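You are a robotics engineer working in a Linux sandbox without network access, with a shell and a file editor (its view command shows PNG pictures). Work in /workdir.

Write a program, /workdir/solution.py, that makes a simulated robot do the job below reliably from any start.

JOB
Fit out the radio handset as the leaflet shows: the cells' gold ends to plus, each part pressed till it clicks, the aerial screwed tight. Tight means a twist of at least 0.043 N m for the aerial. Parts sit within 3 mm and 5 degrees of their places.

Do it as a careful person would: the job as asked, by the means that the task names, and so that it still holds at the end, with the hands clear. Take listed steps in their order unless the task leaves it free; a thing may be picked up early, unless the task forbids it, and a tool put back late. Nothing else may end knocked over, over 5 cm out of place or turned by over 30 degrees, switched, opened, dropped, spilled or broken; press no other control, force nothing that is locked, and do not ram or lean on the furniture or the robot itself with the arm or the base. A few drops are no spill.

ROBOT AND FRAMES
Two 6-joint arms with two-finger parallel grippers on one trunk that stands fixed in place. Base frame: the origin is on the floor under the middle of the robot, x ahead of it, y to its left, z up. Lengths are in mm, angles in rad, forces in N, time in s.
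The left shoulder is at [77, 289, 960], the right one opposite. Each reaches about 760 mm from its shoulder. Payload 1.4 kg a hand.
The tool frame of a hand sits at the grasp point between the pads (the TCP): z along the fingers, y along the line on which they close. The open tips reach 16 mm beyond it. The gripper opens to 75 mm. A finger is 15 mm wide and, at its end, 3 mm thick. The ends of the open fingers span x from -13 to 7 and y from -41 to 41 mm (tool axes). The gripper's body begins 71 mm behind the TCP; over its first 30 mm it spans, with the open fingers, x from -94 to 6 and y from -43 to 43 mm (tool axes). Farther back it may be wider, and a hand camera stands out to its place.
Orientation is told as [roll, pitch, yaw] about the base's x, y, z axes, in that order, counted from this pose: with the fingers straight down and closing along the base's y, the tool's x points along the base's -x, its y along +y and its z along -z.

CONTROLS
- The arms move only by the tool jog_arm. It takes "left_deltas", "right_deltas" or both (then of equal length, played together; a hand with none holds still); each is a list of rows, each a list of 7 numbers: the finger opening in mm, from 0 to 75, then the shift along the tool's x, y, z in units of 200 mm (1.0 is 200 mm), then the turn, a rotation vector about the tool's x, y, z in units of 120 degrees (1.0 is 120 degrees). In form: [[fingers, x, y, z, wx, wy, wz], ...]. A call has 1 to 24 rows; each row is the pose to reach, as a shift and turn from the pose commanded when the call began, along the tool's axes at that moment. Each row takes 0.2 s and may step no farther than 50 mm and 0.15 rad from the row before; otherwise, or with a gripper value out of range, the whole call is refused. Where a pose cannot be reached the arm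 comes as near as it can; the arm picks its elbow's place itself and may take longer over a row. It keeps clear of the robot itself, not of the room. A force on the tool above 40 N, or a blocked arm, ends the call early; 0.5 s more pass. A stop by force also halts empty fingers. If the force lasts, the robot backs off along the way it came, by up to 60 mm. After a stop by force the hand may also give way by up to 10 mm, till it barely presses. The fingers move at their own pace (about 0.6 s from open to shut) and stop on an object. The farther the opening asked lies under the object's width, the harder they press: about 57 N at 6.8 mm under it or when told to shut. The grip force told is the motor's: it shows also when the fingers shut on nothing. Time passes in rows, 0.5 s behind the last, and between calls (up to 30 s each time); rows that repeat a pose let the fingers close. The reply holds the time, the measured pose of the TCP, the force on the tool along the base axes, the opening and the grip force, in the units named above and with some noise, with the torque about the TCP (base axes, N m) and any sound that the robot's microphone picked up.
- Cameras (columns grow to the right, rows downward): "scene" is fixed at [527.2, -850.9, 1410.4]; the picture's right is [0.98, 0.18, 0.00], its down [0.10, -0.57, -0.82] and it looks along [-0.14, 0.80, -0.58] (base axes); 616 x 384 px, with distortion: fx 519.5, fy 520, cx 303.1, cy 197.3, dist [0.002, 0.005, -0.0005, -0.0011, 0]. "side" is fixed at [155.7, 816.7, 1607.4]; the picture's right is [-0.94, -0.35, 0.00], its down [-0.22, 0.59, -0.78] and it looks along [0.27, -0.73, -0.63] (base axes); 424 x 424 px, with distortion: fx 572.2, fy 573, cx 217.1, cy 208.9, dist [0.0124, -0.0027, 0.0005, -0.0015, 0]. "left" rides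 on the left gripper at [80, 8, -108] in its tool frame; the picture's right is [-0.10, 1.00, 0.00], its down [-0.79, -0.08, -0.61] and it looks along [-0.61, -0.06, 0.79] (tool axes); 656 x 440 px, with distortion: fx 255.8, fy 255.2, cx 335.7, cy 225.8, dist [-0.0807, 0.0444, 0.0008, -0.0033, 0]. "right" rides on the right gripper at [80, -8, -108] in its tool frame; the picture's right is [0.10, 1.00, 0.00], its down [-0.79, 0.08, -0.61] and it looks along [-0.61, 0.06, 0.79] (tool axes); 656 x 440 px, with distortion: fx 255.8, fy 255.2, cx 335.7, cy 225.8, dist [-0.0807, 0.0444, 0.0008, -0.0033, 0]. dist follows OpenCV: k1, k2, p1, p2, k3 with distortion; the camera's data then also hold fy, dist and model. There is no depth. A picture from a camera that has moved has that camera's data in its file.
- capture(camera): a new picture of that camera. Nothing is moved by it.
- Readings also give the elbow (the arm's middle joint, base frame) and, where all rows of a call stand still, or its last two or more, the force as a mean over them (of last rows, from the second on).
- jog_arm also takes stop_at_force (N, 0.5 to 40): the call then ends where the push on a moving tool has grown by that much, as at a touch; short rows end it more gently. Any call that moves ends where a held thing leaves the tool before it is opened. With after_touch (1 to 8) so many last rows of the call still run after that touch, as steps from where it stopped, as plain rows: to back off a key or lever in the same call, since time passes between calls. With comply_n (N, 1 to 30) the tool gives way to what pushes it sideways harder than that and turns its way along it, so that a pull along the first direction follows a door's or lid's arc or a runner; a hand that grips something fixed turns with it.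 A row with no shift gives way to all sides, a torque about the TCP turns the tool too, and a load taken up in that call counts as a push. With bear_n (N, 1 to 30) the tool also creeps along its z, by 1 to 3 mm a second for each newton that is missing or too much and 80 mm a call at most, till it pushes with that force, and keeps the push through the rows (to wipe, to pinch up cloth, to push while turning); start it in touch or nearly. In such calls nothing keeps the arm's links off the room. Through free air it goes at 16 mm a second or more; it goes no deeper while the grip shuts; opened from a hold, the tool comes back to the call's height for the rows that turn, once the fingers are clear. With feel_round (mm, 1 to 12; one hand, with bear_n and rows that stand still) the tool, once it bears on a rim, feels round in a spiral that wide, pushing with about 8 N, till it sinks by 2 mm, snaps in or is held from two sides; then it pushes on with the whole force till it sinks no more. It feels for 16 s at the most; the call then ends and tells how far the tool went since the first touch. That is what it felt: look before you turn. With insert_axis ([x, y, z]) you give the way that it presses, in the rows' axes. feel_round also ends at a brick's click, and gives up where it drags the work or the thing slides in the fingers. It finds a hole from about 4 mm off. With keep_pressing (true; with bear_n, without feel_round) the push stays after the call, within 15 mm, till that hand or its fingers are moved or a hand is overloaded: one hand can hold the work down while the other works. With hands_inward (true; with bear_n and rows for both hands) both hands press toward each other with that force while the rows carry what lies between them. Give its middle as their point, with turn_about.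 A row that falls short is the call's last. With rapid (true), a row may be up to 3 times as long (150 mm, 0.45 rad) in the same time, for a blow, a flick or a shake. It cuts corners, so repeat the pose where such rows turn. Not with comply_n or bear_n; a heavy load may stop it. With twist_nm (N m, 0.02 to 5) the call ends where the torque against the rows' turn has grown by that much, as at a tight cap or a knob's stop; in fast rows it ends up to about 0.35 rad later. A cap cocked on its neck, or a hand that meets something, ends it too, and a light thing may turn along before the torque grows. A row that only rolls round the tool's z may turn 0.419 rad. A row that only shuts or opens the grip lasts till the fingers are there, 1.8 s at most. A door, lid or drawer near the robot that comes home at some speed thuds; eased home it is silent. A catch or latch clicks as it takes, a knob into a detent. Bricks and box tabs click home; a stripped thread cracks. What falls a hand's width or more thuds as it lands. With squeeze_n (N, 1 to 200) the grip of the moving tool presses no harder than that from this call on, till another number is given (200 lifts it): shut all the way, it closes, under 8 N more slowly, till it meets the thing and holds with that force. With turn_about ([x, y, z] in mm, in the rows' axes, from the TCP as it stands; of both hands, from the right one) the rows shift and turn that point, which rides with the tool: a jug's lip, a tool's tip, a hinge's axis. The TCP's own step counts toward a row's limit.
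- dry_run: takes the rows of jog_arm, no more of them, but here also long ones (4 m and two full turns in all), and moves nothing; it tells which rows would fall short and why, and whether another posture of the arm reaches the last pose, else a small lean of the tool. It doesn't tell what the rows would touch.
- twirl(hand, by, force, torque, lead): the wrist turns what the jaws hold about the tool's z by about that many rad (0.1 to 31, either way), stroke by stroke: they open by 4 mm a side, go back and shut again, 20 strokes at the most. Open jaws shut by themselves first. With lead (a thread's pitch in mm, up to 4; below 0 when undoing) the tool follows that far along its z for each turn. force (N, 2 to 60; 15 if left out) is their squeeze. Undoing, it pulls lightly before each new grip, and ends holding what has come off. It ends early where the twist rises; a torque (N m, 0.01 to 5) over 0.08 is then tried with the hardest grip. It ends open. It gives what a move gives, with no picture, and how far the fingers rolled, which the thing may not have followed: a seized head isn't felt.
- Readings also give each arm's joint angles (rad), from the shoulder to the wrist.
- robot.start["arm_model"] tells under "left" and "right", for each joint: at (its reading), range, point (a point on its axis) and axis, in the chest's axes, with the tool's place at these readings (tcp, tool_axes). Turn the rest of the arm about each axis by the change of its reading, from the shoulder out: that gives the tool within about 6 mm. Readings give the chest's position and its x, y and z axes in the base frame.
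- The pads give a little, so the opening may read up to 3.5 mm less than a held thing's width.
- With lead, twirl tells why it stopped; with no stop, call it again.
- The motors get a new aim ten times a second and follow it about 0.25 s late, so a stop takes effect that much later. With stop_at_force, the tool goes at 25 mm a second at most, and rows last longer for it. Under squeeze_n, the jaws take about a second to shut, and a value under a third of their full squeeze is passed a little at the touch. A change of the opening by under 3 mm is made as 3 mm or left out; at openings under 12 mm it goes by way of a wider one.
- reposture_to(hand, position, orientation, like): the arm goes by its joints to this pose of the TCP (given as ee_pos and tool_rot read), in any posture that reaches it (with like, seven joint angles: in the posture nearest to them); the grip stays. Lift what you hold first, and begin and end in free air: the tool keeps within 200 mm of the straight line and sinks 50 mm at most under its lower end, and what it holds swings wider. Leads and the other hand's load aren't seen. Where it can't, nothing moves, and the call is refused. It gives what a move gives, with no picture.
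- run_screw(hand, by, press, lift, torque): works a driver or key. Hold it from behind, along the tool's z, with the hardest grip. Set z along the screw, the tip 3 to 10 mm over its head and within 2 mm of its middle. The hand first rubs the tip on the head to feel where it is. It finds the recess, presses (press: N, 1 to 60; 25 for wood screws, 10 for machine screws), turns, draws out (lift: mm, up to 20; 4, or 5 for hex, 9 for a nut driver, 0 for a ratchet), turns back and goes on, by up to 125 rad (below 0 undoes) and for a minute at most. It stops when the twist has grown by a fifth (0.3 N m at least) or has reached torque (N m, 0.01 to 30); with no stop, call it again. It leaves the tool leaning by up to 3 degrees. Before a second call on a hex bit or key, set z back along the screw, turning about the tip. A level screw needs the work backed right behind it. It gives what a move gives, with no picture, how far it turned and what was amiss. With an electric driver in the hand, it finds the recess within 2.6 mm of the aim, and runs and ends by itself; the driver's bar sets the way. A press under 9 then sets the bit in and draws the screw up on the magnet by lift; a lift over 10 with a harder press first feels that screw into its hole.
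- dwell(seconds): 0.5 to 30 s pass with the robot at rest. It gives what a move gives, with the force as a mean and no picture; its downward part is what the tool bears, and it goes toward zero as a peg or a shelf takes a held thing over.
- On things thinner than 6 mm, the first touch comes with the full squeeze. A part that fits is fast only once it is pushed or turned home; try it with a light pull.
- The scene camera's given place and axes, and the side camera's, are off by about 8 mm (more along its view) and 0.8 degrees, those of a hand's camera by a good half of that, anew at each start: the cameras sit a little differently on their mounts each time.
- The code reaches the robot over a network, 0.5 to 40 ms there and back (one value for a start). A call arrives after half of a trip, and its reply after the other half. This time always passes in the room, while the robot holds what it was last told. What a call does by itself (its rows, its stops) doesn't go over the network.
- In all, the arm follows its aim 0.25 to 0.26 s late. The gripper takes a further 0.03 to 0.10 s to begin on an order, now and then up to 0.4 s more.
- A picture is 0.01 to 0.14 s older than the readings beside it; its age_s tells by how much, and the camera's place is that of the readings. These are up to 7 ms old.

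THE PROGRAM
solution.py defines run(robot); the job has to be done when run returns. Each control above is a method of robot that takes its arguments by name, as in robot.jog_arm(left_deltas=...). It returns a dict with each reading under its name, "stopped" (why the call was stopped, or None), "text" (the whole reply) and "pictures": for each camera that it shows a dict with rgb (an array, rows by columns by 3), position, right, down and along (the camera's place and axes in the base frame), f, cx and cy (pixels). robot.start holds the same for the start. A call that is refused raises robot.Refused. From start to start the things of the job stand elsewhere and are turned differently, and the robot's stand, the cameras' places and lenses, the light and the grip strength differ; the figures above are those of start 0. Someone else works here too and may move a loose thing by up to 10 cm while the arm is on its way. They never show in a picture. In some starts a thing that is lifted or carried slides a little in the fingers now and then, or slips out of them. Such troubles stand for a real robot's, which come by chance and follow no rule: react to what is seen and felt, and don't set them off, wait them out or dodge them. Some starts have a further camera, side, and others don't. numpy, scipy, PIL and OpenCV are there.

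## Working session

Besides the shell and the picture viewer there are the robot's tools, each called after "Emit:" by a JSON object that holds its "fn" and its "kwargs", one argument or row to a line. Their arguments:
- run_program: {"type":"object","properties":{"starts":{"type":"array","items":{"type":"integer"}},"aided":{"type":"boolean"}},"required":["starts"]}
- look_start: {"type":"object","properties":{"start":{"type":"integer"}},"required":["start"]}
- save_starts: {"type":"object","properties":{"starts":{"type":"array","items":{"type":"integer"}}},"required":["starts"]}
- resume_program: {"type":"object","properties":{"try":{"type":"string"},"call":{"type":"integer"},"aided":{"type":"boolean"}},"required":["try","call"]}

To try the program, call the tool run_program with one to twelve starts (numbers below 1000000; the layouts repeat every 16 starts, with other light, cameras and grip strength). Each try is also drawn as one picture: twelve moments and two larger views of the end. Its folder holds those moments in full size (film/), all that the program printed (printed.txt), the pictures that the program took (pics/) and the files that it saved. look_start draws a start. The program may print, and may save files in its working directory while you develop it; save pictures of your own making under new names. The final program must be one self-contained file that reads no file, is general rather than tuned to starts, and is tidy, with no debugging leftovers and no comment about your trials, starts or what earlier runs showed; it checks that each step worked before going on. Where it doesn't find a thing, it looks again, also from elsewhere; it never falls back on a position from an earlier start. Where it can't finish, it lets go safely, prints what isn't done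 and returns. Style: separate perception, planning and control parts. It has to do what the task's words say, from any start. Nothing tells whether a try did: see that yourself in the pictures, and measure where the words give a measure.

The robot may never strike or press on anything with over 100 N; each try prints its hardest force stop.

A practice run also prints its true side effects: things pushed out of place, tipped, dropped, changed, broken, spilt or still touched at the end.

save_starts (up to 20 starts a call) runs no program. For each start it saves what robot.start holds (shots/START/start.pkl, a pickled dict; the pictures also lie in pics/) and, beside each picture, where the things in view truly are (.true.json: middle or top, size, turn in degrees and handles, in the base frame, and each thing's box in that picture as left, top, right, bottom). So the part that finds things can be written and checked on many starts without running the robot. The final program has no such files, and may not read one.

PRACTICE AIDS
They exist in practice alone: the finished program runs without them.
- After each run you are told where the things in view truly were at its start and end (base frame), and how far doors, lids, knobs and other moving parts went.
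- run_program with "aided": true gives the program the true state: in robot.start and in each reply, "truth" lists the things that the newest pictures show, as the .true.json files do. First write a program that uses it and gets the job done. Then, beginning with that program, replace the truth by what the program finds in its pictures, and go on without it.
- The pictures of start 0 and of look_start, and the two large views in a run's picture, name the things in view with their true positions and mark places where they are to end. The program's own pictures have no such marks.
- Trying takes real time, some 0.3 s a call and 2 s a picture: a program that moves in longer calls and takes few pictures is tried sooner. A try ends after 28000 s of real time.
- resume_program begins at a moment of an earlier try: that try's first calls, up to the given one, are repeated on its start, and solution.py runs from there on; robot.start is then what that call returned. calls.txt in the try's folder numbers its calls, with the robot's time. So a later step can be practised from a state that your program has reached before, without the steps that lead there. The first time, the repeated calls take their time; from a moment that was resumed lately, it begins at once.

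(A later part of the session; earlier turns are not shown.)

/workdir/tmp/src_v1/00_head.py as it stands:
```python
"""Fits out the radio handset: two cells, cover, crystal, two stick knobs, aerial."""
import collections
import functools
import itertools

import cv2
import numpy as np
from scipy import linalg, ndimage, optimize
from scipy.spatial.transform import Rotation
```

```bash
cd /workdir; ls -la src tools exp; wc -l src/*; cat tools/mk.sh; cat src/00_head.py src/10_geometry.py
```

```text
exp:
total 52
drwxr-xr-x  2 agent agent 4096 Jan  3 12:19 .
drwxr-xr-x 11 agent agent 4096 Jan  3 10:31 ..
-rw-r--r--  1 agent agent 1757 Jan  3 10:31 collect.py
-rw-r--r--  1 agent agent 7474 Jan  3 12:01 dev.py
-rw-r--r--  1 agent agent 1536 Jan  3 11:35 e1.py
-rw-r--r--  1 agent agent  237 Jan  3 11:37 e2.py
-rw-r--r--  1 agent agent  418 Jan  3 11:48 e3.py
-rw-r--r--  1 agent agent 2000 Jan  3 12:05 e4.py
-rw-r--r--  1 agent agent 2147 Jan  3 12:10 e5.py
-rw-r--r--  1 agent agent 1877 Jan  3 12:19 e6.py
-rw-r--r--  1 agent agent 2191 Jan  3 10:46 survey.py
-rw-r--r--  1 agent agent  515 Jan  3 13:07 world.py

src:
total 120
drwxr-xr-x  2 agent agent  4096 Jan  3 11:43 .
drwxr-xr-x 11 agent agent  4096 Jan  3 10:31 ..
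-rw-r--r--  1 agent agent   289 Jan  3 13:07 00_head.py
-rw-r--r--  1 agent agent  6308 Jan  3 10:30 10_geometry.py
-rw-r--r--  1 agent agent  5900 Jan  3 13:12 20_view.py
-rw-r--r--  1 agent agent  7808 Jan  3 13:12 21_handset.py
-rw-r--r--  1 agent agent  5711 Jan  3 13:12 23_outline.py
-rw-r--r--  1 agent agent  1262 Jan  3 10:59 24_hand.py
-rw-r--r--  1 agent agent  5549 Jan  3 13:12 25_calibration.py
-rw-r--r--  1 agent agent  9425 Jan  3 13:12 26_parts.py
-rw-r--r--  1 agent agent  4691 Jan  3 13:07 27_room.py
-rw-r--r--  1 agent agent  2406 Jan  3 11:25 30_survey.py
-rw-r--r--  1 agent agent  8933 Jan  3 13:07 31_clearance.py
-rw-r--r--  1 agent agent 12936 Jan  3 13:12 32_holds.py
-rw-r--r--  1 agent agent 11041 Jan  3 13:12 40_arm.py

tools:
total 192
drwxr-xr-x  2 agent agent 4096 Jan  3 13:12 .
drwxr-xr-x 11 agent agent 4096 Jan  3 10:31 ..
-rw-r--r--  1 agent agent  596 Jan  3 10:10 ba0.py
-rw-r--r--  1 agent agent 3664 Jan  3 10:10 ba1.py
-rw-r--r--  1 agent agent 1221 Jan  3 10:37 ba2.py
-rw-r--r--  1 agent agent 1297 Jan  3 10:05 base0.py
-rw-r--r--  1 agent agent 2869 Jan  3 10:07 base1.py
-rw-r--r--  1 agent agent 2718 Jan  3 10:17 base2.py
-rw-r--r--  1 agent agent  553 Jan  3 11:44 bay.py
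-rw-r--r--  1 agent agent 3002 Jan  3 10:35 cal0.py
-rw-r--r--  1 agent agent 2511 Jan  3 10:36 cal1.py
-rw-r--r--  1 agent agent  986 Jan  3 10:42 cal2.py
-rw-r--r--  1 agent agent  380 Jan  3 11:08 cal3.py
-rw-r--r--  1 agent agent  446 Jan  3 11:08 cal4.py
-rw-r--r--  1 agent agent  414 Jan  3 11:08 cal5.py
-rw-r--r--  1 agent agent 2502 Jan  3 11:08 cal6.py
-rw-r--r--  1 agent agent  519 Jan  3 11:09 cal7.py
-rw-r--r--  1 agent agent 1726 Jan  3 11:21 cal8.py
-rw-r--r--  1 agent agent  475 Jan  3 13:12 cal9.py
-rw-r--r--  1 agent agent 1390 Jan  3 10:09 cam.py
-rw-r--r--  1 agent agent 1154 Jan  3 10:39 col0.py
-rw-r--r--  1 agent agent 1395 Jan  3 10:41 col1.py
-rw-r--r--  1 agent agent 3713 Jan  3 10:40 dims.py
-rw-r--r--  1 agent agent  950 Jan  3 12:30 ih.py
-rw-r--r--  1 agent agent  748 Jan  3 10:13 kin0.py
-rw-r--r--  1 agent agent 1402 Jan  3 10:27 layouts.py
-rw-r--r--  1 agent agent  504 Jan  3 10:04 ld.py
-rw-r--r--  1 agent agent  253 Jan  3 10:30 lib.py
-rwxr-xr-x  1 agent agent  166 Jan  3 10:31 mk.sh
-rw-r--r--  1 agent agent  815 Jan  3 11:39 mo.py
-rw-r--r--  1 agent agent 1586 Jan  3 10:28 ortho.py
-rw-r--r--  1 agent agent  964 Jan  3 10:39 parts0.py
-rw-r--r--  1 agent agent  967 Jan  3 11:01 pf0.py
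-rw-r--r--  1 agent agent  384 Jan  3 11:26 pf1.py
-rw-r--r--  1 agent agent  613 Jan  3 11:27 pf2.py
-rw-r--r--  1 agent agent  544 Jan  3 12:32 pf3.py
-rw-r--r--  1 agent agent 1498 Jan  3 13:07 pl0.py
-rw-r--r--  1 agent agent  442 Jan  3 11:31 pl1.py
-rw-r--r--  1 agent agent  396 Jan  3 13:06 plus.py
-rw-r--r--  1 agent agent 1352 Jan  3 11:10 rm0.py
-rw-r--r--  1 agent agent  984 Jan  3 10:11 sec.py
-rw-r--r--  1 agent agent 1243 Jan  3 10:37 sec2.py
-rw-r--r--  1 agent agent 2431 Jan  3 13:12 sv0.py
-rw-r--r--  1 agent agent  715 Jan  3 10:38 tips0.py
-rw-r--r--  1 agent agent 2034 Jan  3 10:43 tips1.py
-rw-r--r--  1 agent agent 1271 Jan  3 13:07 top.py
-rw-r--r--  1 agent agent  407 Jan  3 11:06 v1.py
-rw-r--r--  1 agent agent  646 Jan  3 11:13 v2.py
   13 src/00_head.py
  149 src/10_geometry.py
  125 src/20_view.py
  139 src/21_handset.py
  106 src/23_outline.py
   23 src/24_hand.py
  113 src/25_calibration.py
  181 src/26_parts.py
   89 src/27_room.py
   46 src/30_survey.py
  178 src/31_clearance.py
  236 src/32_holds.py
  211 src/40_arm.py
 1609 total
#!/bin/bash
# usage: mk.sh [extra files...]  -> solution.py
cd /workdir; cat src/[0-9]*.py "$@" > solution.py; python3 -m py_compile solution.py && wc -l solution.py
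"""Fits out the radio handset: two cells, cover, crystal, two stick knobs, aerial."""
import collections
import copy
import functools
import itertools
import operator

import cv2
import numpy as np
from scipy import linalg, ndimage, optimize
from scipy.spatial.transform import Rotation


# ======================================================================================
# Geometry and kinematics. Poses are 4 x 4 matrices in mm; most helpers take batches.
# ======================================================================================

X, Y, Z = np.eye(3)
FINGERS_DOWN = np.diag([-1.0, 1.0, -1.0])
SIDES = {"left": 1, "right": -1}
JOINT_LOW = np.array([-2.58, -1.535, 0.55, -1.535, 0.035, -2.059])
JOINT_HIGH = np.array([3.01, 2.059, 3.054, 1.535, 3.106, 2.059])
ARM_BASE = np.array([60.0, 300.0, 960.0])
SHOULDER, UPPER_ARM, FOREARM, WRIST, HAND = 20.0, 264.0, (245.0, 60.0), 74.0, (166.3, 44.0)


def unit(v):
    return v / np.maximum(np.linalg.norm(v, axis=-1, keepdims=True), 1e-12)


def pose(rotation=np.eye(3), position=(0.0, 0.0, 0.0)):
    rotation, position = np.asarray(rotation, float), np.asarray(position, float)
    out = np.zeros(np.broadcast_shapes(rotation.shape[:-2], position.shape[:-1]) + (4, 4))
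    out[..., :3, :3], out[..., :3, 3], out[..., 3, 3] = rotation, position, 1.0
    return out


def shift(x=0.0, y=0.0, z=0.0):
    return pose(position=np.stack(np.broadcast_arrays(x, y, z), -1))


def turn(axis, angle):
    """Pose that turns about an axis through the origin."""
    vector = np.asarray(axis, float) * np.asarray(angle, float)[..., None]
    matrix = Rotation.from_rotvec(vector.reshape(-1, 3)).as_matrix()
    return pose(matrix.reshape(vector.shape[:-1] + (3, 3)))


def twist(v):
    """Pose from three shifts and a rotation vector."""
    v = np.asarray(v, float)
    return pose(position=v[..., :3]) @ turn(v[..., 3:], 1.0)


def untwist(T):
    vector = Rotation.from_matrix(T[..., :3, :3].reshape(-1, 3, 3)).as_rotvec()
    return np.concatenate([T[..., :3, 3], vector.reshape(T.shape[:-2] + (3,))], -1)


def inverse(T):
    back = np.swapaxes(T[..., :3, :3], -1, -2)
    return pose(back, -(back @ T[..., :3, 3:])[..., 0])


def apply(T, points):
    """Points (... x 3) under one pose, or points (n x 3) under a batch of poses."""
    offset = T[:3, 3] if T.ndim == 2 else T[..., None, :3, 3]
    return np.asarray(points, float) @ np.swapaxes(T[..., :3, :3], -1, -2) + offset


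def blend(start, end, fractions):
    """Poses along the straight way from start to end."""
    fractions = np.asarray(fractions, float)
    turning = untwist(inverse(start) @ end)[3:]
    way = start @ turn(turning, fractions)
    way[..., :3, 3] = start[:3, 3] + fractions[..., None] * (end - start)[:3, 3]
    return way


def tilt_of(T):
    """Angle between a pose's z axis and the upright."""
    return np.arccos(np.clip(T[..., 2, 2], -1.0, 1.0))


def heading_of(T):
    return np.arctan2(T[..., 1, 0], T[..., 0, 0])


def link_poses(side, q):
    """Frames of the six joints and of the tool."""
    sign, q = SIDES[side], np.moveaxis(np.asarray(q, float), -1, 0)
    steps = (pose(position=ARM_BASE * (1, sign, 1)) @ turn(-sign * Z, q[0]),
             shift(x=SHOULDER) @ turn(Y, q[1]),
             shift(z=UPPER_ARM) @ turn(Y, q[2] - np.pi / 2),
             shift(FOREARM[0], 0.0, FOREARM[1]) @ turn(Y, q[3]),
             shift(x=WRIST) @ turn(sign * Z, q[4] - np.pi / 2),
             turn(-sign * X, q[5]),
             shift(HAND[0], 0.0, -HAND[1]) @ turn(Y, np.pi / 2))
    return list(itertools.accumulate(steps, np.matmul))


def forward(side, q):
    return link_poses(side, q)[-1]


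def jacobian(side, q):
    """Shift and turn of the tool (base axes) for each joint."""
    sign, frames = SIDES[side], link_poses(side, q)
    axes = np.stack([f[..., :3, :3] @ a for f, a in zip(frames, (-sign * Z, Y, Y, Y, sign * Z, -sign * X))], -2)
    levers = np.stack([frames[-1][..., :3, 3] - f[..., :3, 3] for f in frames[:6]], -2)
    return np.swapaxes(np.concatenate([np.cross(axes, levers), axes], -1), -1, -2)


def backward(side, T):
    """Elbow-up joint angles for tool poses; NaN where they are out of reach."""
    sign, x, z = SIDES[side], T[..., :3, 0], T[..., :3, 2]
    wrist = T[..., :3, 3] - HAND[1] * x - HAND[0] * z - ARM_BASE * (1, sign, 1)
    azimuth = np.arctan2(wrist[..., 1], wrist[..., 0])
    out = unit(wrist * (1, 1, 0))
    across = np.cross(Z, out)
    pitch = np.arctan2(-z[..., 2], (z * out).sum(-1))
    along = np.cos(pitch)[..., None] * out - np.sin(pitch)[..., None] * Z
    knuckle = wrist - WRIST * along
    radius, height, forearm = (knuckle * out).sum(-1) - SHOULDER, knuckle[..., 2], np.hypot(*FOREARM)
    cosine = (radius ** 2 + height ** 2 - UPPER_ARM ** 2 - forearm ** 2) / (2 * UPPER_ARM * forearm)
    bend = np.arccos(np.where(np.abs(cosine) <= 1, cosine, np.nan))
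    lean = np.arctan2(radius, height) - np.arctan2(forearm * np.sin(bend), UPPER_ARM + forearm * np.cos(bend))
    elbow = bend + np.arctan2(FOREARM[1], FOREARM[0])
    under = np.cross(across, along)
    roll = np.arctan2((np.cross(under, x) * z).sum(-1), (under * x).sum(-1))
    swing = np.arcsin(np.clip((z * across).sum(-1), -1, 1))
    return np.stack([-sign * azimuth, lean, elbow, pitch - lean - elbow + np.pi / 2,
                     np.pi / 2 + sign * swing, -sign * roll], -1)


def joint_room(q):
    """Distance of the nearest joint from its limit; -1 where there is no posture."""
    return np.nan_to_num(np.minimum(q - JOINT_LOW, JOINT_HIGH - q).min(-1), nan=-1.0)


def robust_fit(residuals, start, steps, prior, rounds=4):
    """Gauss-Newton fit that discounts outliers.

    residuals maps a batch of parameter vectors to errors in standard deviations, prior is the
    information on the parameters' being zero. Returns the parameters, the information that the
    errors gave on them, and the last errors."""
    x, steps = np.array(start, float), np.asarray(steps, float)
    for _ in range(rounds):
        errors = residuals(x + np.vstack([np.zeros(len(x)), np.diag(steps)]))
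        slopes = (errors[1:] - errors[0]) / steps[:, None]
        scale = max(2.0, 2.0 * np.median(np.abs(errors[0])))
        weighted = slopes / (1 + (errors[0] / scale) ** 2)
        information = weighted @ slopes.T
        x -= np.linalg.solve(information + prior, weighted @ errors[0] + prior @ x)
    return x, information, residuals(x[None])[0]


def spread(*sigmas):
    """Information matrix of independent parameters with these standard deviations."""
    return np.diag(1.0 / np.square(np.hstack(sigmas)))
```

```bash
cd /workdir; cat src/20_view.py src/21_handset.py
```

```text
# ======================================================================================
# Perception: pictures
# ======================================================================================

# hue and its tolerance in degrees, range of saturation, range of brightness
COLOURS = {
    "red": (0, 13, 0.38, 1.0, 0.15, 9.0),
    "blue": (221, 16, 0.30, 1.0, 0.15, 9.0),
    "orange": (22, 6.5, 0.45, 1.0, 0.35, 9.0),
    "wood": (31, 6, 0.28, 0.60, 0.45, 9.0),
    "gold": (46, 10, 0.38, 1.0, 0.30, 9.0),
    "green": (138, 42, 0.11, 1.0, 0.12, 0.75),
    "black": (0, 180, 0.0, 0.25, 0.0, 0.47),
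    "dark": (0, 180, 0.0, 1.0, 0.0, 0.50),
    "pale": (0, 180, 0.0, 0.16, 0.55, 9.0),
}


def white_of(picture):
    """The colour that bright, pale surfaces have in a picture."""
    sample = cv2.blur(np.asarray(picture["rgb"], np.float32), (5, 5))[::4, ::4].reshape(-1, 3)
    level = sample.mean(-1)
    pale = (np.ptp(sample, axis=-1) < 0.35 * level) & (sample.max(-1) < 250)
    if pale.sum() > 100:
        sample, level = sample[pale], level[pale]
    return np.maximum(np.median(sample[level >= 0.6 * np.percentile(level, 97)], 0), 1.0)


class View:
    """A white-balanced picture, its lens, and the pose of the camera that took it."""

    def __init__(self, picture, white=None):
        self.focal = np.array([picture["f"], picture.get("fy", picture["f"])])
        self.centre = np.array([picture["cx"], picture["cy"]])
        self.dist = np.array(picture.get("dist", np.zeros(5)), float)
        axes = np.array([picture["right"], picture["down"], picture["along"]], float).T
        self.pose = pose(Rotation.from_matrix(axes).as_matrix(), picture["position"])
        self._paint(picture["rgb"] / (white_of(picture) if white is None else white))

    def _paint(self, rgb):
        self.rgb = np.float32(rgb)
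        self.grey = self.rgb.mean(-1)
        self.hsv = np.moveaxis(cv2.cvtColor(cv2.GaussianBlur(self.rgb, (0, 0), 0.8), cv2.COLOR_RGB2HSV), -1, 0)
        self.hidden = np.zeros(self.grey.shape, np.uint8)
        self._masks, self._likenesses = {}, {}

    def repainted(self, rgb):
        """Another picture through the same lens, in the camera's own frame."""
        other = copy.copy(self)
        other.pose = np.eye(4)
        other._paint(rgb)
        return other

    def pixels(self, points):
        """Pixels of points given in the camera's frame."""
        k1, k2, p1, p2, k3 = self.dist
        x, y = np.moveaxis(np.clip(points[..., :2] / np.maximum(points[..., 2:], 1e-3), -3, 3), -1, 0)
        r2 = x * x + y * y
        gain = 1 + r2 * (k1 + r2 * (k2 + r2 * k3))
        return self.centre + self.focal * np.stack([x * gain + 2 * p1 * x * y + p2 * (r2 + 2 * x * x),
                                                    y * gain + 2 * p2 * x * y + p1 * (r2 + 2 * y * y)], -1)

    def project(self, points):
        return self.pixels(apply(inverse(self.pose), points))

    def rays(self, pixels):
        """Directions, in the camera's frame, in which these pixels look."""
        pixels = np.asarray(pixels, float)
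        lens = np.array([[self.focal[0], 0, self.centre[0]], [0, self.focal[1], self.centre[1]], [0, 0, 1]])
        flat = cv2.undistortPointsIter(pixels.reshape(-1, 1, 2), lens, self.dist, None, None, (3, 30, 1e-8))
        return np.concatenate([flat.reshape(pixels.shape), np.ones(pixels.shape[:-1] + (1,))], -1)

    def on_level(self, pixels, height):
        """Points at this height that the pixels show."""
        rays = self.rays(pixels) @ self.pose[:3, :3].T
        return self.pose[:3, 3] + rays * (height - self.pose[2, 3]) / np.minimum(rays[..., 2:], -1e-3)

    def inside(self, pixels, margin=2):
        size = np.array(self.grey.shape[::-1])
        return ((pixels >= margin) & (pixels <= size - 1 - margin)).all(-1)

    @staticmethod
    def sample(image, pixels):
        """Values of an image at a two-dimensional array of pixels."""
        return cv2.remap(image, pixels.astype(np.float32), None, cv2.INTER_LINEAR, borderMode=cv2.BORDER_REPLICATE)

    def mask(self, colour):
        """255 where the picture has this colour, else 0."""
        if colour not in self._masks:
            hue, width, dull, vivid, dark, bright = COLOURS[colour]
            h, s, v = self.hsv
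            match = (np.abs((h - hue + 180) % 360 - 180) <= width) & (s >= dull) & (s <= vivid)
            match &= (v >= dark) & (v <= bright)
            self._masks[colour] = np.uint8(255) * match
        return self._masks[colour]

    def likeness(self, colour):
        """How near each pixel comes to a colour, from 0 to 1, in shade as in light."""
        if colour not in self._likenesses:
            hue, width, dull, vivid, _, bright = COLOURS[colour]
            h, s, v = self.hsv
            self._likenesses[colour] = (ramp(np.abs((h - hue + 180) % 360 - 180), 1.8 * width, width)
                                        * ramp(s, 0.35 * dull - 0.01, 1.1 * dull) * ramp(s, 1.6 * vivid, vivid)
                                        * ramp(v, 1.6 * bright, 0.6 * bright))
        return self._likenesses[colour]

    def hide(self, solids, margin=2):
        """A copy of the view in which these convex solids count as hidden, too."""
        cover, other = np.zeros_like(self.hidden), copy.copy(self)
        for points in solids:
            if apply(inverse(self.pose), points)[:, 2].min() > 10:
                cv2.fillConvexPoly(cover, cv2.convexHull(np.int32(np.round(self.project(points)))), 255)
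        other.hidden = self.hidden | cv2.dilate(cover, np.ones((2 * margin + 1,) * 2, np.uint8))
        return other


def ramp(values, none, full):
    return np.clip((values - none) / (full - none), 0, 1)


def peak_offset(before, top, after):
    """Where a parabola through three neighbouring values has its top."""
    return 0.5 * (before - after) / np.minimum(before - 2 * top + after, -1e-9)


# ======================================================================================
# Perception: the handset. Its frame lies on the table under its middle, with x toward the
# blue stick and y toward the aerial.
# ======================================================================================

FACE = 30.0
RINGS = {"red": np.array([-60.0, -8.0, FACE]), "blue": np.array([60.0, -8.0, FACE])}
RING_RADIUS = 18.92
RING_TINT = {"red": np.float32([1.0, -0.5, -0.5]), "blue": np.float32([-0.8, -0.2, 1.0])}
# text, middle, width and height of the lettering on the face
WORDS = (("CRYSTAL", -40.08, 28.47, 30.2, 5.3), ("AERIAL", -0.18, 25.48, 27.4, 5.5),
         ("TWIN", 33.10, 40.14, 21.0, 6.0), ("STICK", 58.66, 40.21, 24.4, 6.1),
         ("DRIVE", -60.29, -35.81, 22.6, 5.7), ("TURN", 59.48, -35.81, 20.8, 5.4))
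PRINT_STEP = 0.4


def face_grid(x, y, columns, rows):
    """Points of the face in a patch of so many steps to each side of (x, y)."""
    u, v = np.meshgrid(np.arange(-columns, columns + 1), np.arange(rows, -rows - 1, -1))
    return np.stack([x + PRINT_STEP * u, y + PRINT_STEP * v, np.full(u.shape, FACE)], -1)


@functools.cache
def lettering(text, width, height):
    """How dark lettering of this size looks, with a small border round it."""
    sheet = np.zeros((200, 160 * len(text)), np.uint8)
    cv2.putText(sheet, text, (20, 150), cv2.FONT_HERSHEY_DUPLEX, 4, 255, 14, cv2.LINE_AA)
    left, top, wide, high = cv2.boundingRect(sheet)
    scale = np.array([wide / width, -high / height])
    sheet = cv2.GaussianBlur(sheet.astype(np.float32), (0, 0), 0.3 * scale[0], sigmaY=-0.3 * scale[1])
    grid = face_grid(0, 0, int((width / 2 + 1.5) / PRINT_STEP), int((height / 2 + 1.5) / PRINT_STEP))
    return -View.sample(sheet, grid[..., :2] * scale + (left + wide / 2 - 0.5, top + high / 2 - 0.5))


def find_words(view, to_camera, reach):
    """Places on the face and pixels of the words that show within reach mm of where they should."""
    places, pixels, margin = [], [], int(reach / PRINT_STEP) + 2
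    for text, x, y, width, height in WORDS:
        pattern = lettering(text, width, height)
        grid = view.pixels(apply(to_camera, face_grid(x, y, pattern.shape[1] // 2 + margin,
                                                      pattern.shape[0] // 2 + margin)))
        zoom = [np.linalg.norm(np.diff(grid, axis=a), axis=-1).mean() for a in (1, 0)]
        letters = grid[margin:-margin, margin:-margin]
        if min(zoom) < 0.16 or not view.inside(letters, 0).all() or view.sample(view.hidden, letters).mean() > 50:
            continue
        pattern = cv2.GaussianBlur(pattern, (0, 0), 0.9 / zoom[0], sigmaY=0.9 / zoom[1])
        score = cv2.matchTemplate(view.sample(view.grey, grid), pattern, cv2.TM_CCOEFF_NORMED)
        _, best, _, (column, row) = cv2.minMaxLoc(score)
        if best > 0.7 and 0 < column < 2 * margin and 0 < row < 2 * margin:
            du = column + peak_offset(*score[row, column - 1:column + 2]) - margin
            dv = row + peak_offset(*score[row - 1:row + 2, column]) - margin
            places.append((x, y, FACE))
            pixels.append(view.pixels(apply(to_camera, (x + du * PRINT_STEP, y - dv * PRINT_STEP, FACE))))
    return np.reshape(places, (-1, 3)), np.reshape(pixels, (-1, 2))


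def find_ring_edges(view, to_camera, reach):
    """Places, pixels and outward directions in the picture of points on the coloured rings' rims."""
    angles = np.linspace(0, 2 * np.pi, 32, endpoint=False)
    spokes = np.stack([np.cos(angles), np.sin(angles), 0 * angles], -1)
    radii = RING_RADIUS + np.arange(-reach - 2.4, reach + 2.5, 0.2)
    rows, found = np.arange(len(angles)), []
    for colour, middle in RINGS.items():
        grid = view.pixels(apply(to_camera, middle + spokes[:, None] * radii[:, None]))
        rgb = ndimage.gaussian_filter1d(view.sample(view.rgb, grid), 2.5, axis=1)
        tint, grey = rgb @ RING_TINT[colour], rgb.min(-1)
        fall = -np.gradient(tint, axis=1)
        at = 12 + fall[:, 12:-12].argmax(1)
        inner, outer = tint[rows, at - 10], tint[rows, at + 10]
        good = ((inner - outer > 0.12) & (outer < 0.5 * inner) & (grey[rows, at + 10] > 1.2 * grey[rows, at - 10])
                & (at > 12) & (at < len(radii) - 13) & view.inside(grid).all(1)
                & (view.sample(view.hidden, grid)[rows, at] == 0))
        radius = radii[at] + 0.2 * np.clip(peak_offset(*(fall[rows, at + k] for k in (-1, 0, 1))), -1, 1)
        places = middle + RING_RADIUS * spokes
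        along = view.pixels(apply(to_camera, places + np.cross(Z, spokes))) - view.pixels(apply(to_camera, places))
        found.append(np.hstack([places, view.pixels(apply(to_camera, middle + radius[:, None] * spokes)),
                                unit(along[:, ::-1] * (1, -1))])[good])
    return np.split(np.vstack(found), (3, 5), axis=1)


def track_handset(view, camera, doubt):
    """Refines a camera's pose in the handset's frame, which may be off by doubt mm.

    Returns the pose and the information on its twist, or None if too little of the face shows."""
    prior, x = spread([2 * doubt] * 3, [doubt / 100] * 3), np.zeros(6)
    for reach in (doubt, max(doubt / 2, 2.5), 2.0, 1.5):
        to_camera = inverse(camera @ twist(x))
        words, word_pixels = find_words(view, to_camera, reach)
        rim, rim_pixels, outward = find_ring_edges(view, to_camera, reach)
        if 6 * len(words) + len(rim) < 20:
            return None

        def residuals(xs):
            shown = view.pixels(apply(inverse(camera @ twist(xs)), np.vstack([words, rim])))
            return np.hstack([(shown[:, :len(words)] - word_pixels).reshape(len(xs), -1) / 0.25,
                              ((shown[:, len(words):] - rim_pixels) * outward).sum(-1) / 0.5])

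        x, information, errors = robust_fit(residuals, x, [0.01] * 3 + [1e-4] * 3, prior)
    words_met = (np.abs(errors[:2 * len(words)]).reshape(-1, 2).max(1) < 3).sum()
    rim_met = (np.abs(errors[2 * len(words):]) < 2).sum()
    if words_met < 1 or 6 * words_met + rim_met < max(26, 0.6 * (6 * len(words) + len(rim))):
        return None
    return camera @ twist(x), information


def ring_blobs(view, colour):
    """Middle pixels and long radii of the blobs of a colour that surround something dark."""
    mask = view.mask(colour)
    blobs = []
    for contour in cv2.findContours(mask, cv2.RETR_EXTERNAL, cv2.CHAIN_APPROX_NONE)[0]:
        hull = cv2.convexHull(contour)
        if len(hull) >= 6 and cv2.contourArea(hull) > 80:
            filled = cv2.fillConvexPoly(np.zeros_like(mask), hull, 1) > 0
            if 0.2 < mask[filled].mean() / 255 < 0.85:
                middle, axes, _ = cv2.fitEllipse(hull)
                blobs.append((middle, max(axes) / 2))
    return blobs


def find_handset(view):
    """Searches the whole picture; returns what track_handset does, for a handset that lies flat."""
    for (red, red_size), (blue, blue_size) in itertools.product(ring_blobs(view, "red"), ring_blobs(view, "blue")):
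        rays = view.rays([red, blue]) @ view.pose[:3, :3].T
        if unit(rays)[:, 2].max() > -0.25:
            continue
        rays /= -rays[:, 2:]
        span = rays[1] - rays[0]
        rays *= np.linalg.norm(RINGS["blue"] - RINGS["red"]) / max(np.linalg.norm(span), 1e-6)
        radii = np.array([red_size, blue_size]) * (rays @ view.pose[:3, 2]) / view.focal[0]
        if (np.abs(np.log(radii / RING_RADIUS)) > 0.45).any():
            continue
        handset = (pose(position=view.pose[:3, 3] + rays[0]) @ turn(Z, np.arctan2(span[1], span[0]))
                   @ pose(position=-RINGS["red"]))
        found = track_handset(view, inverse(handset) @ view.pose, 7.0)
        if found and tilt_of(view.pose @ inverse(found[0])) < 0.2:
            return found
    return None
```

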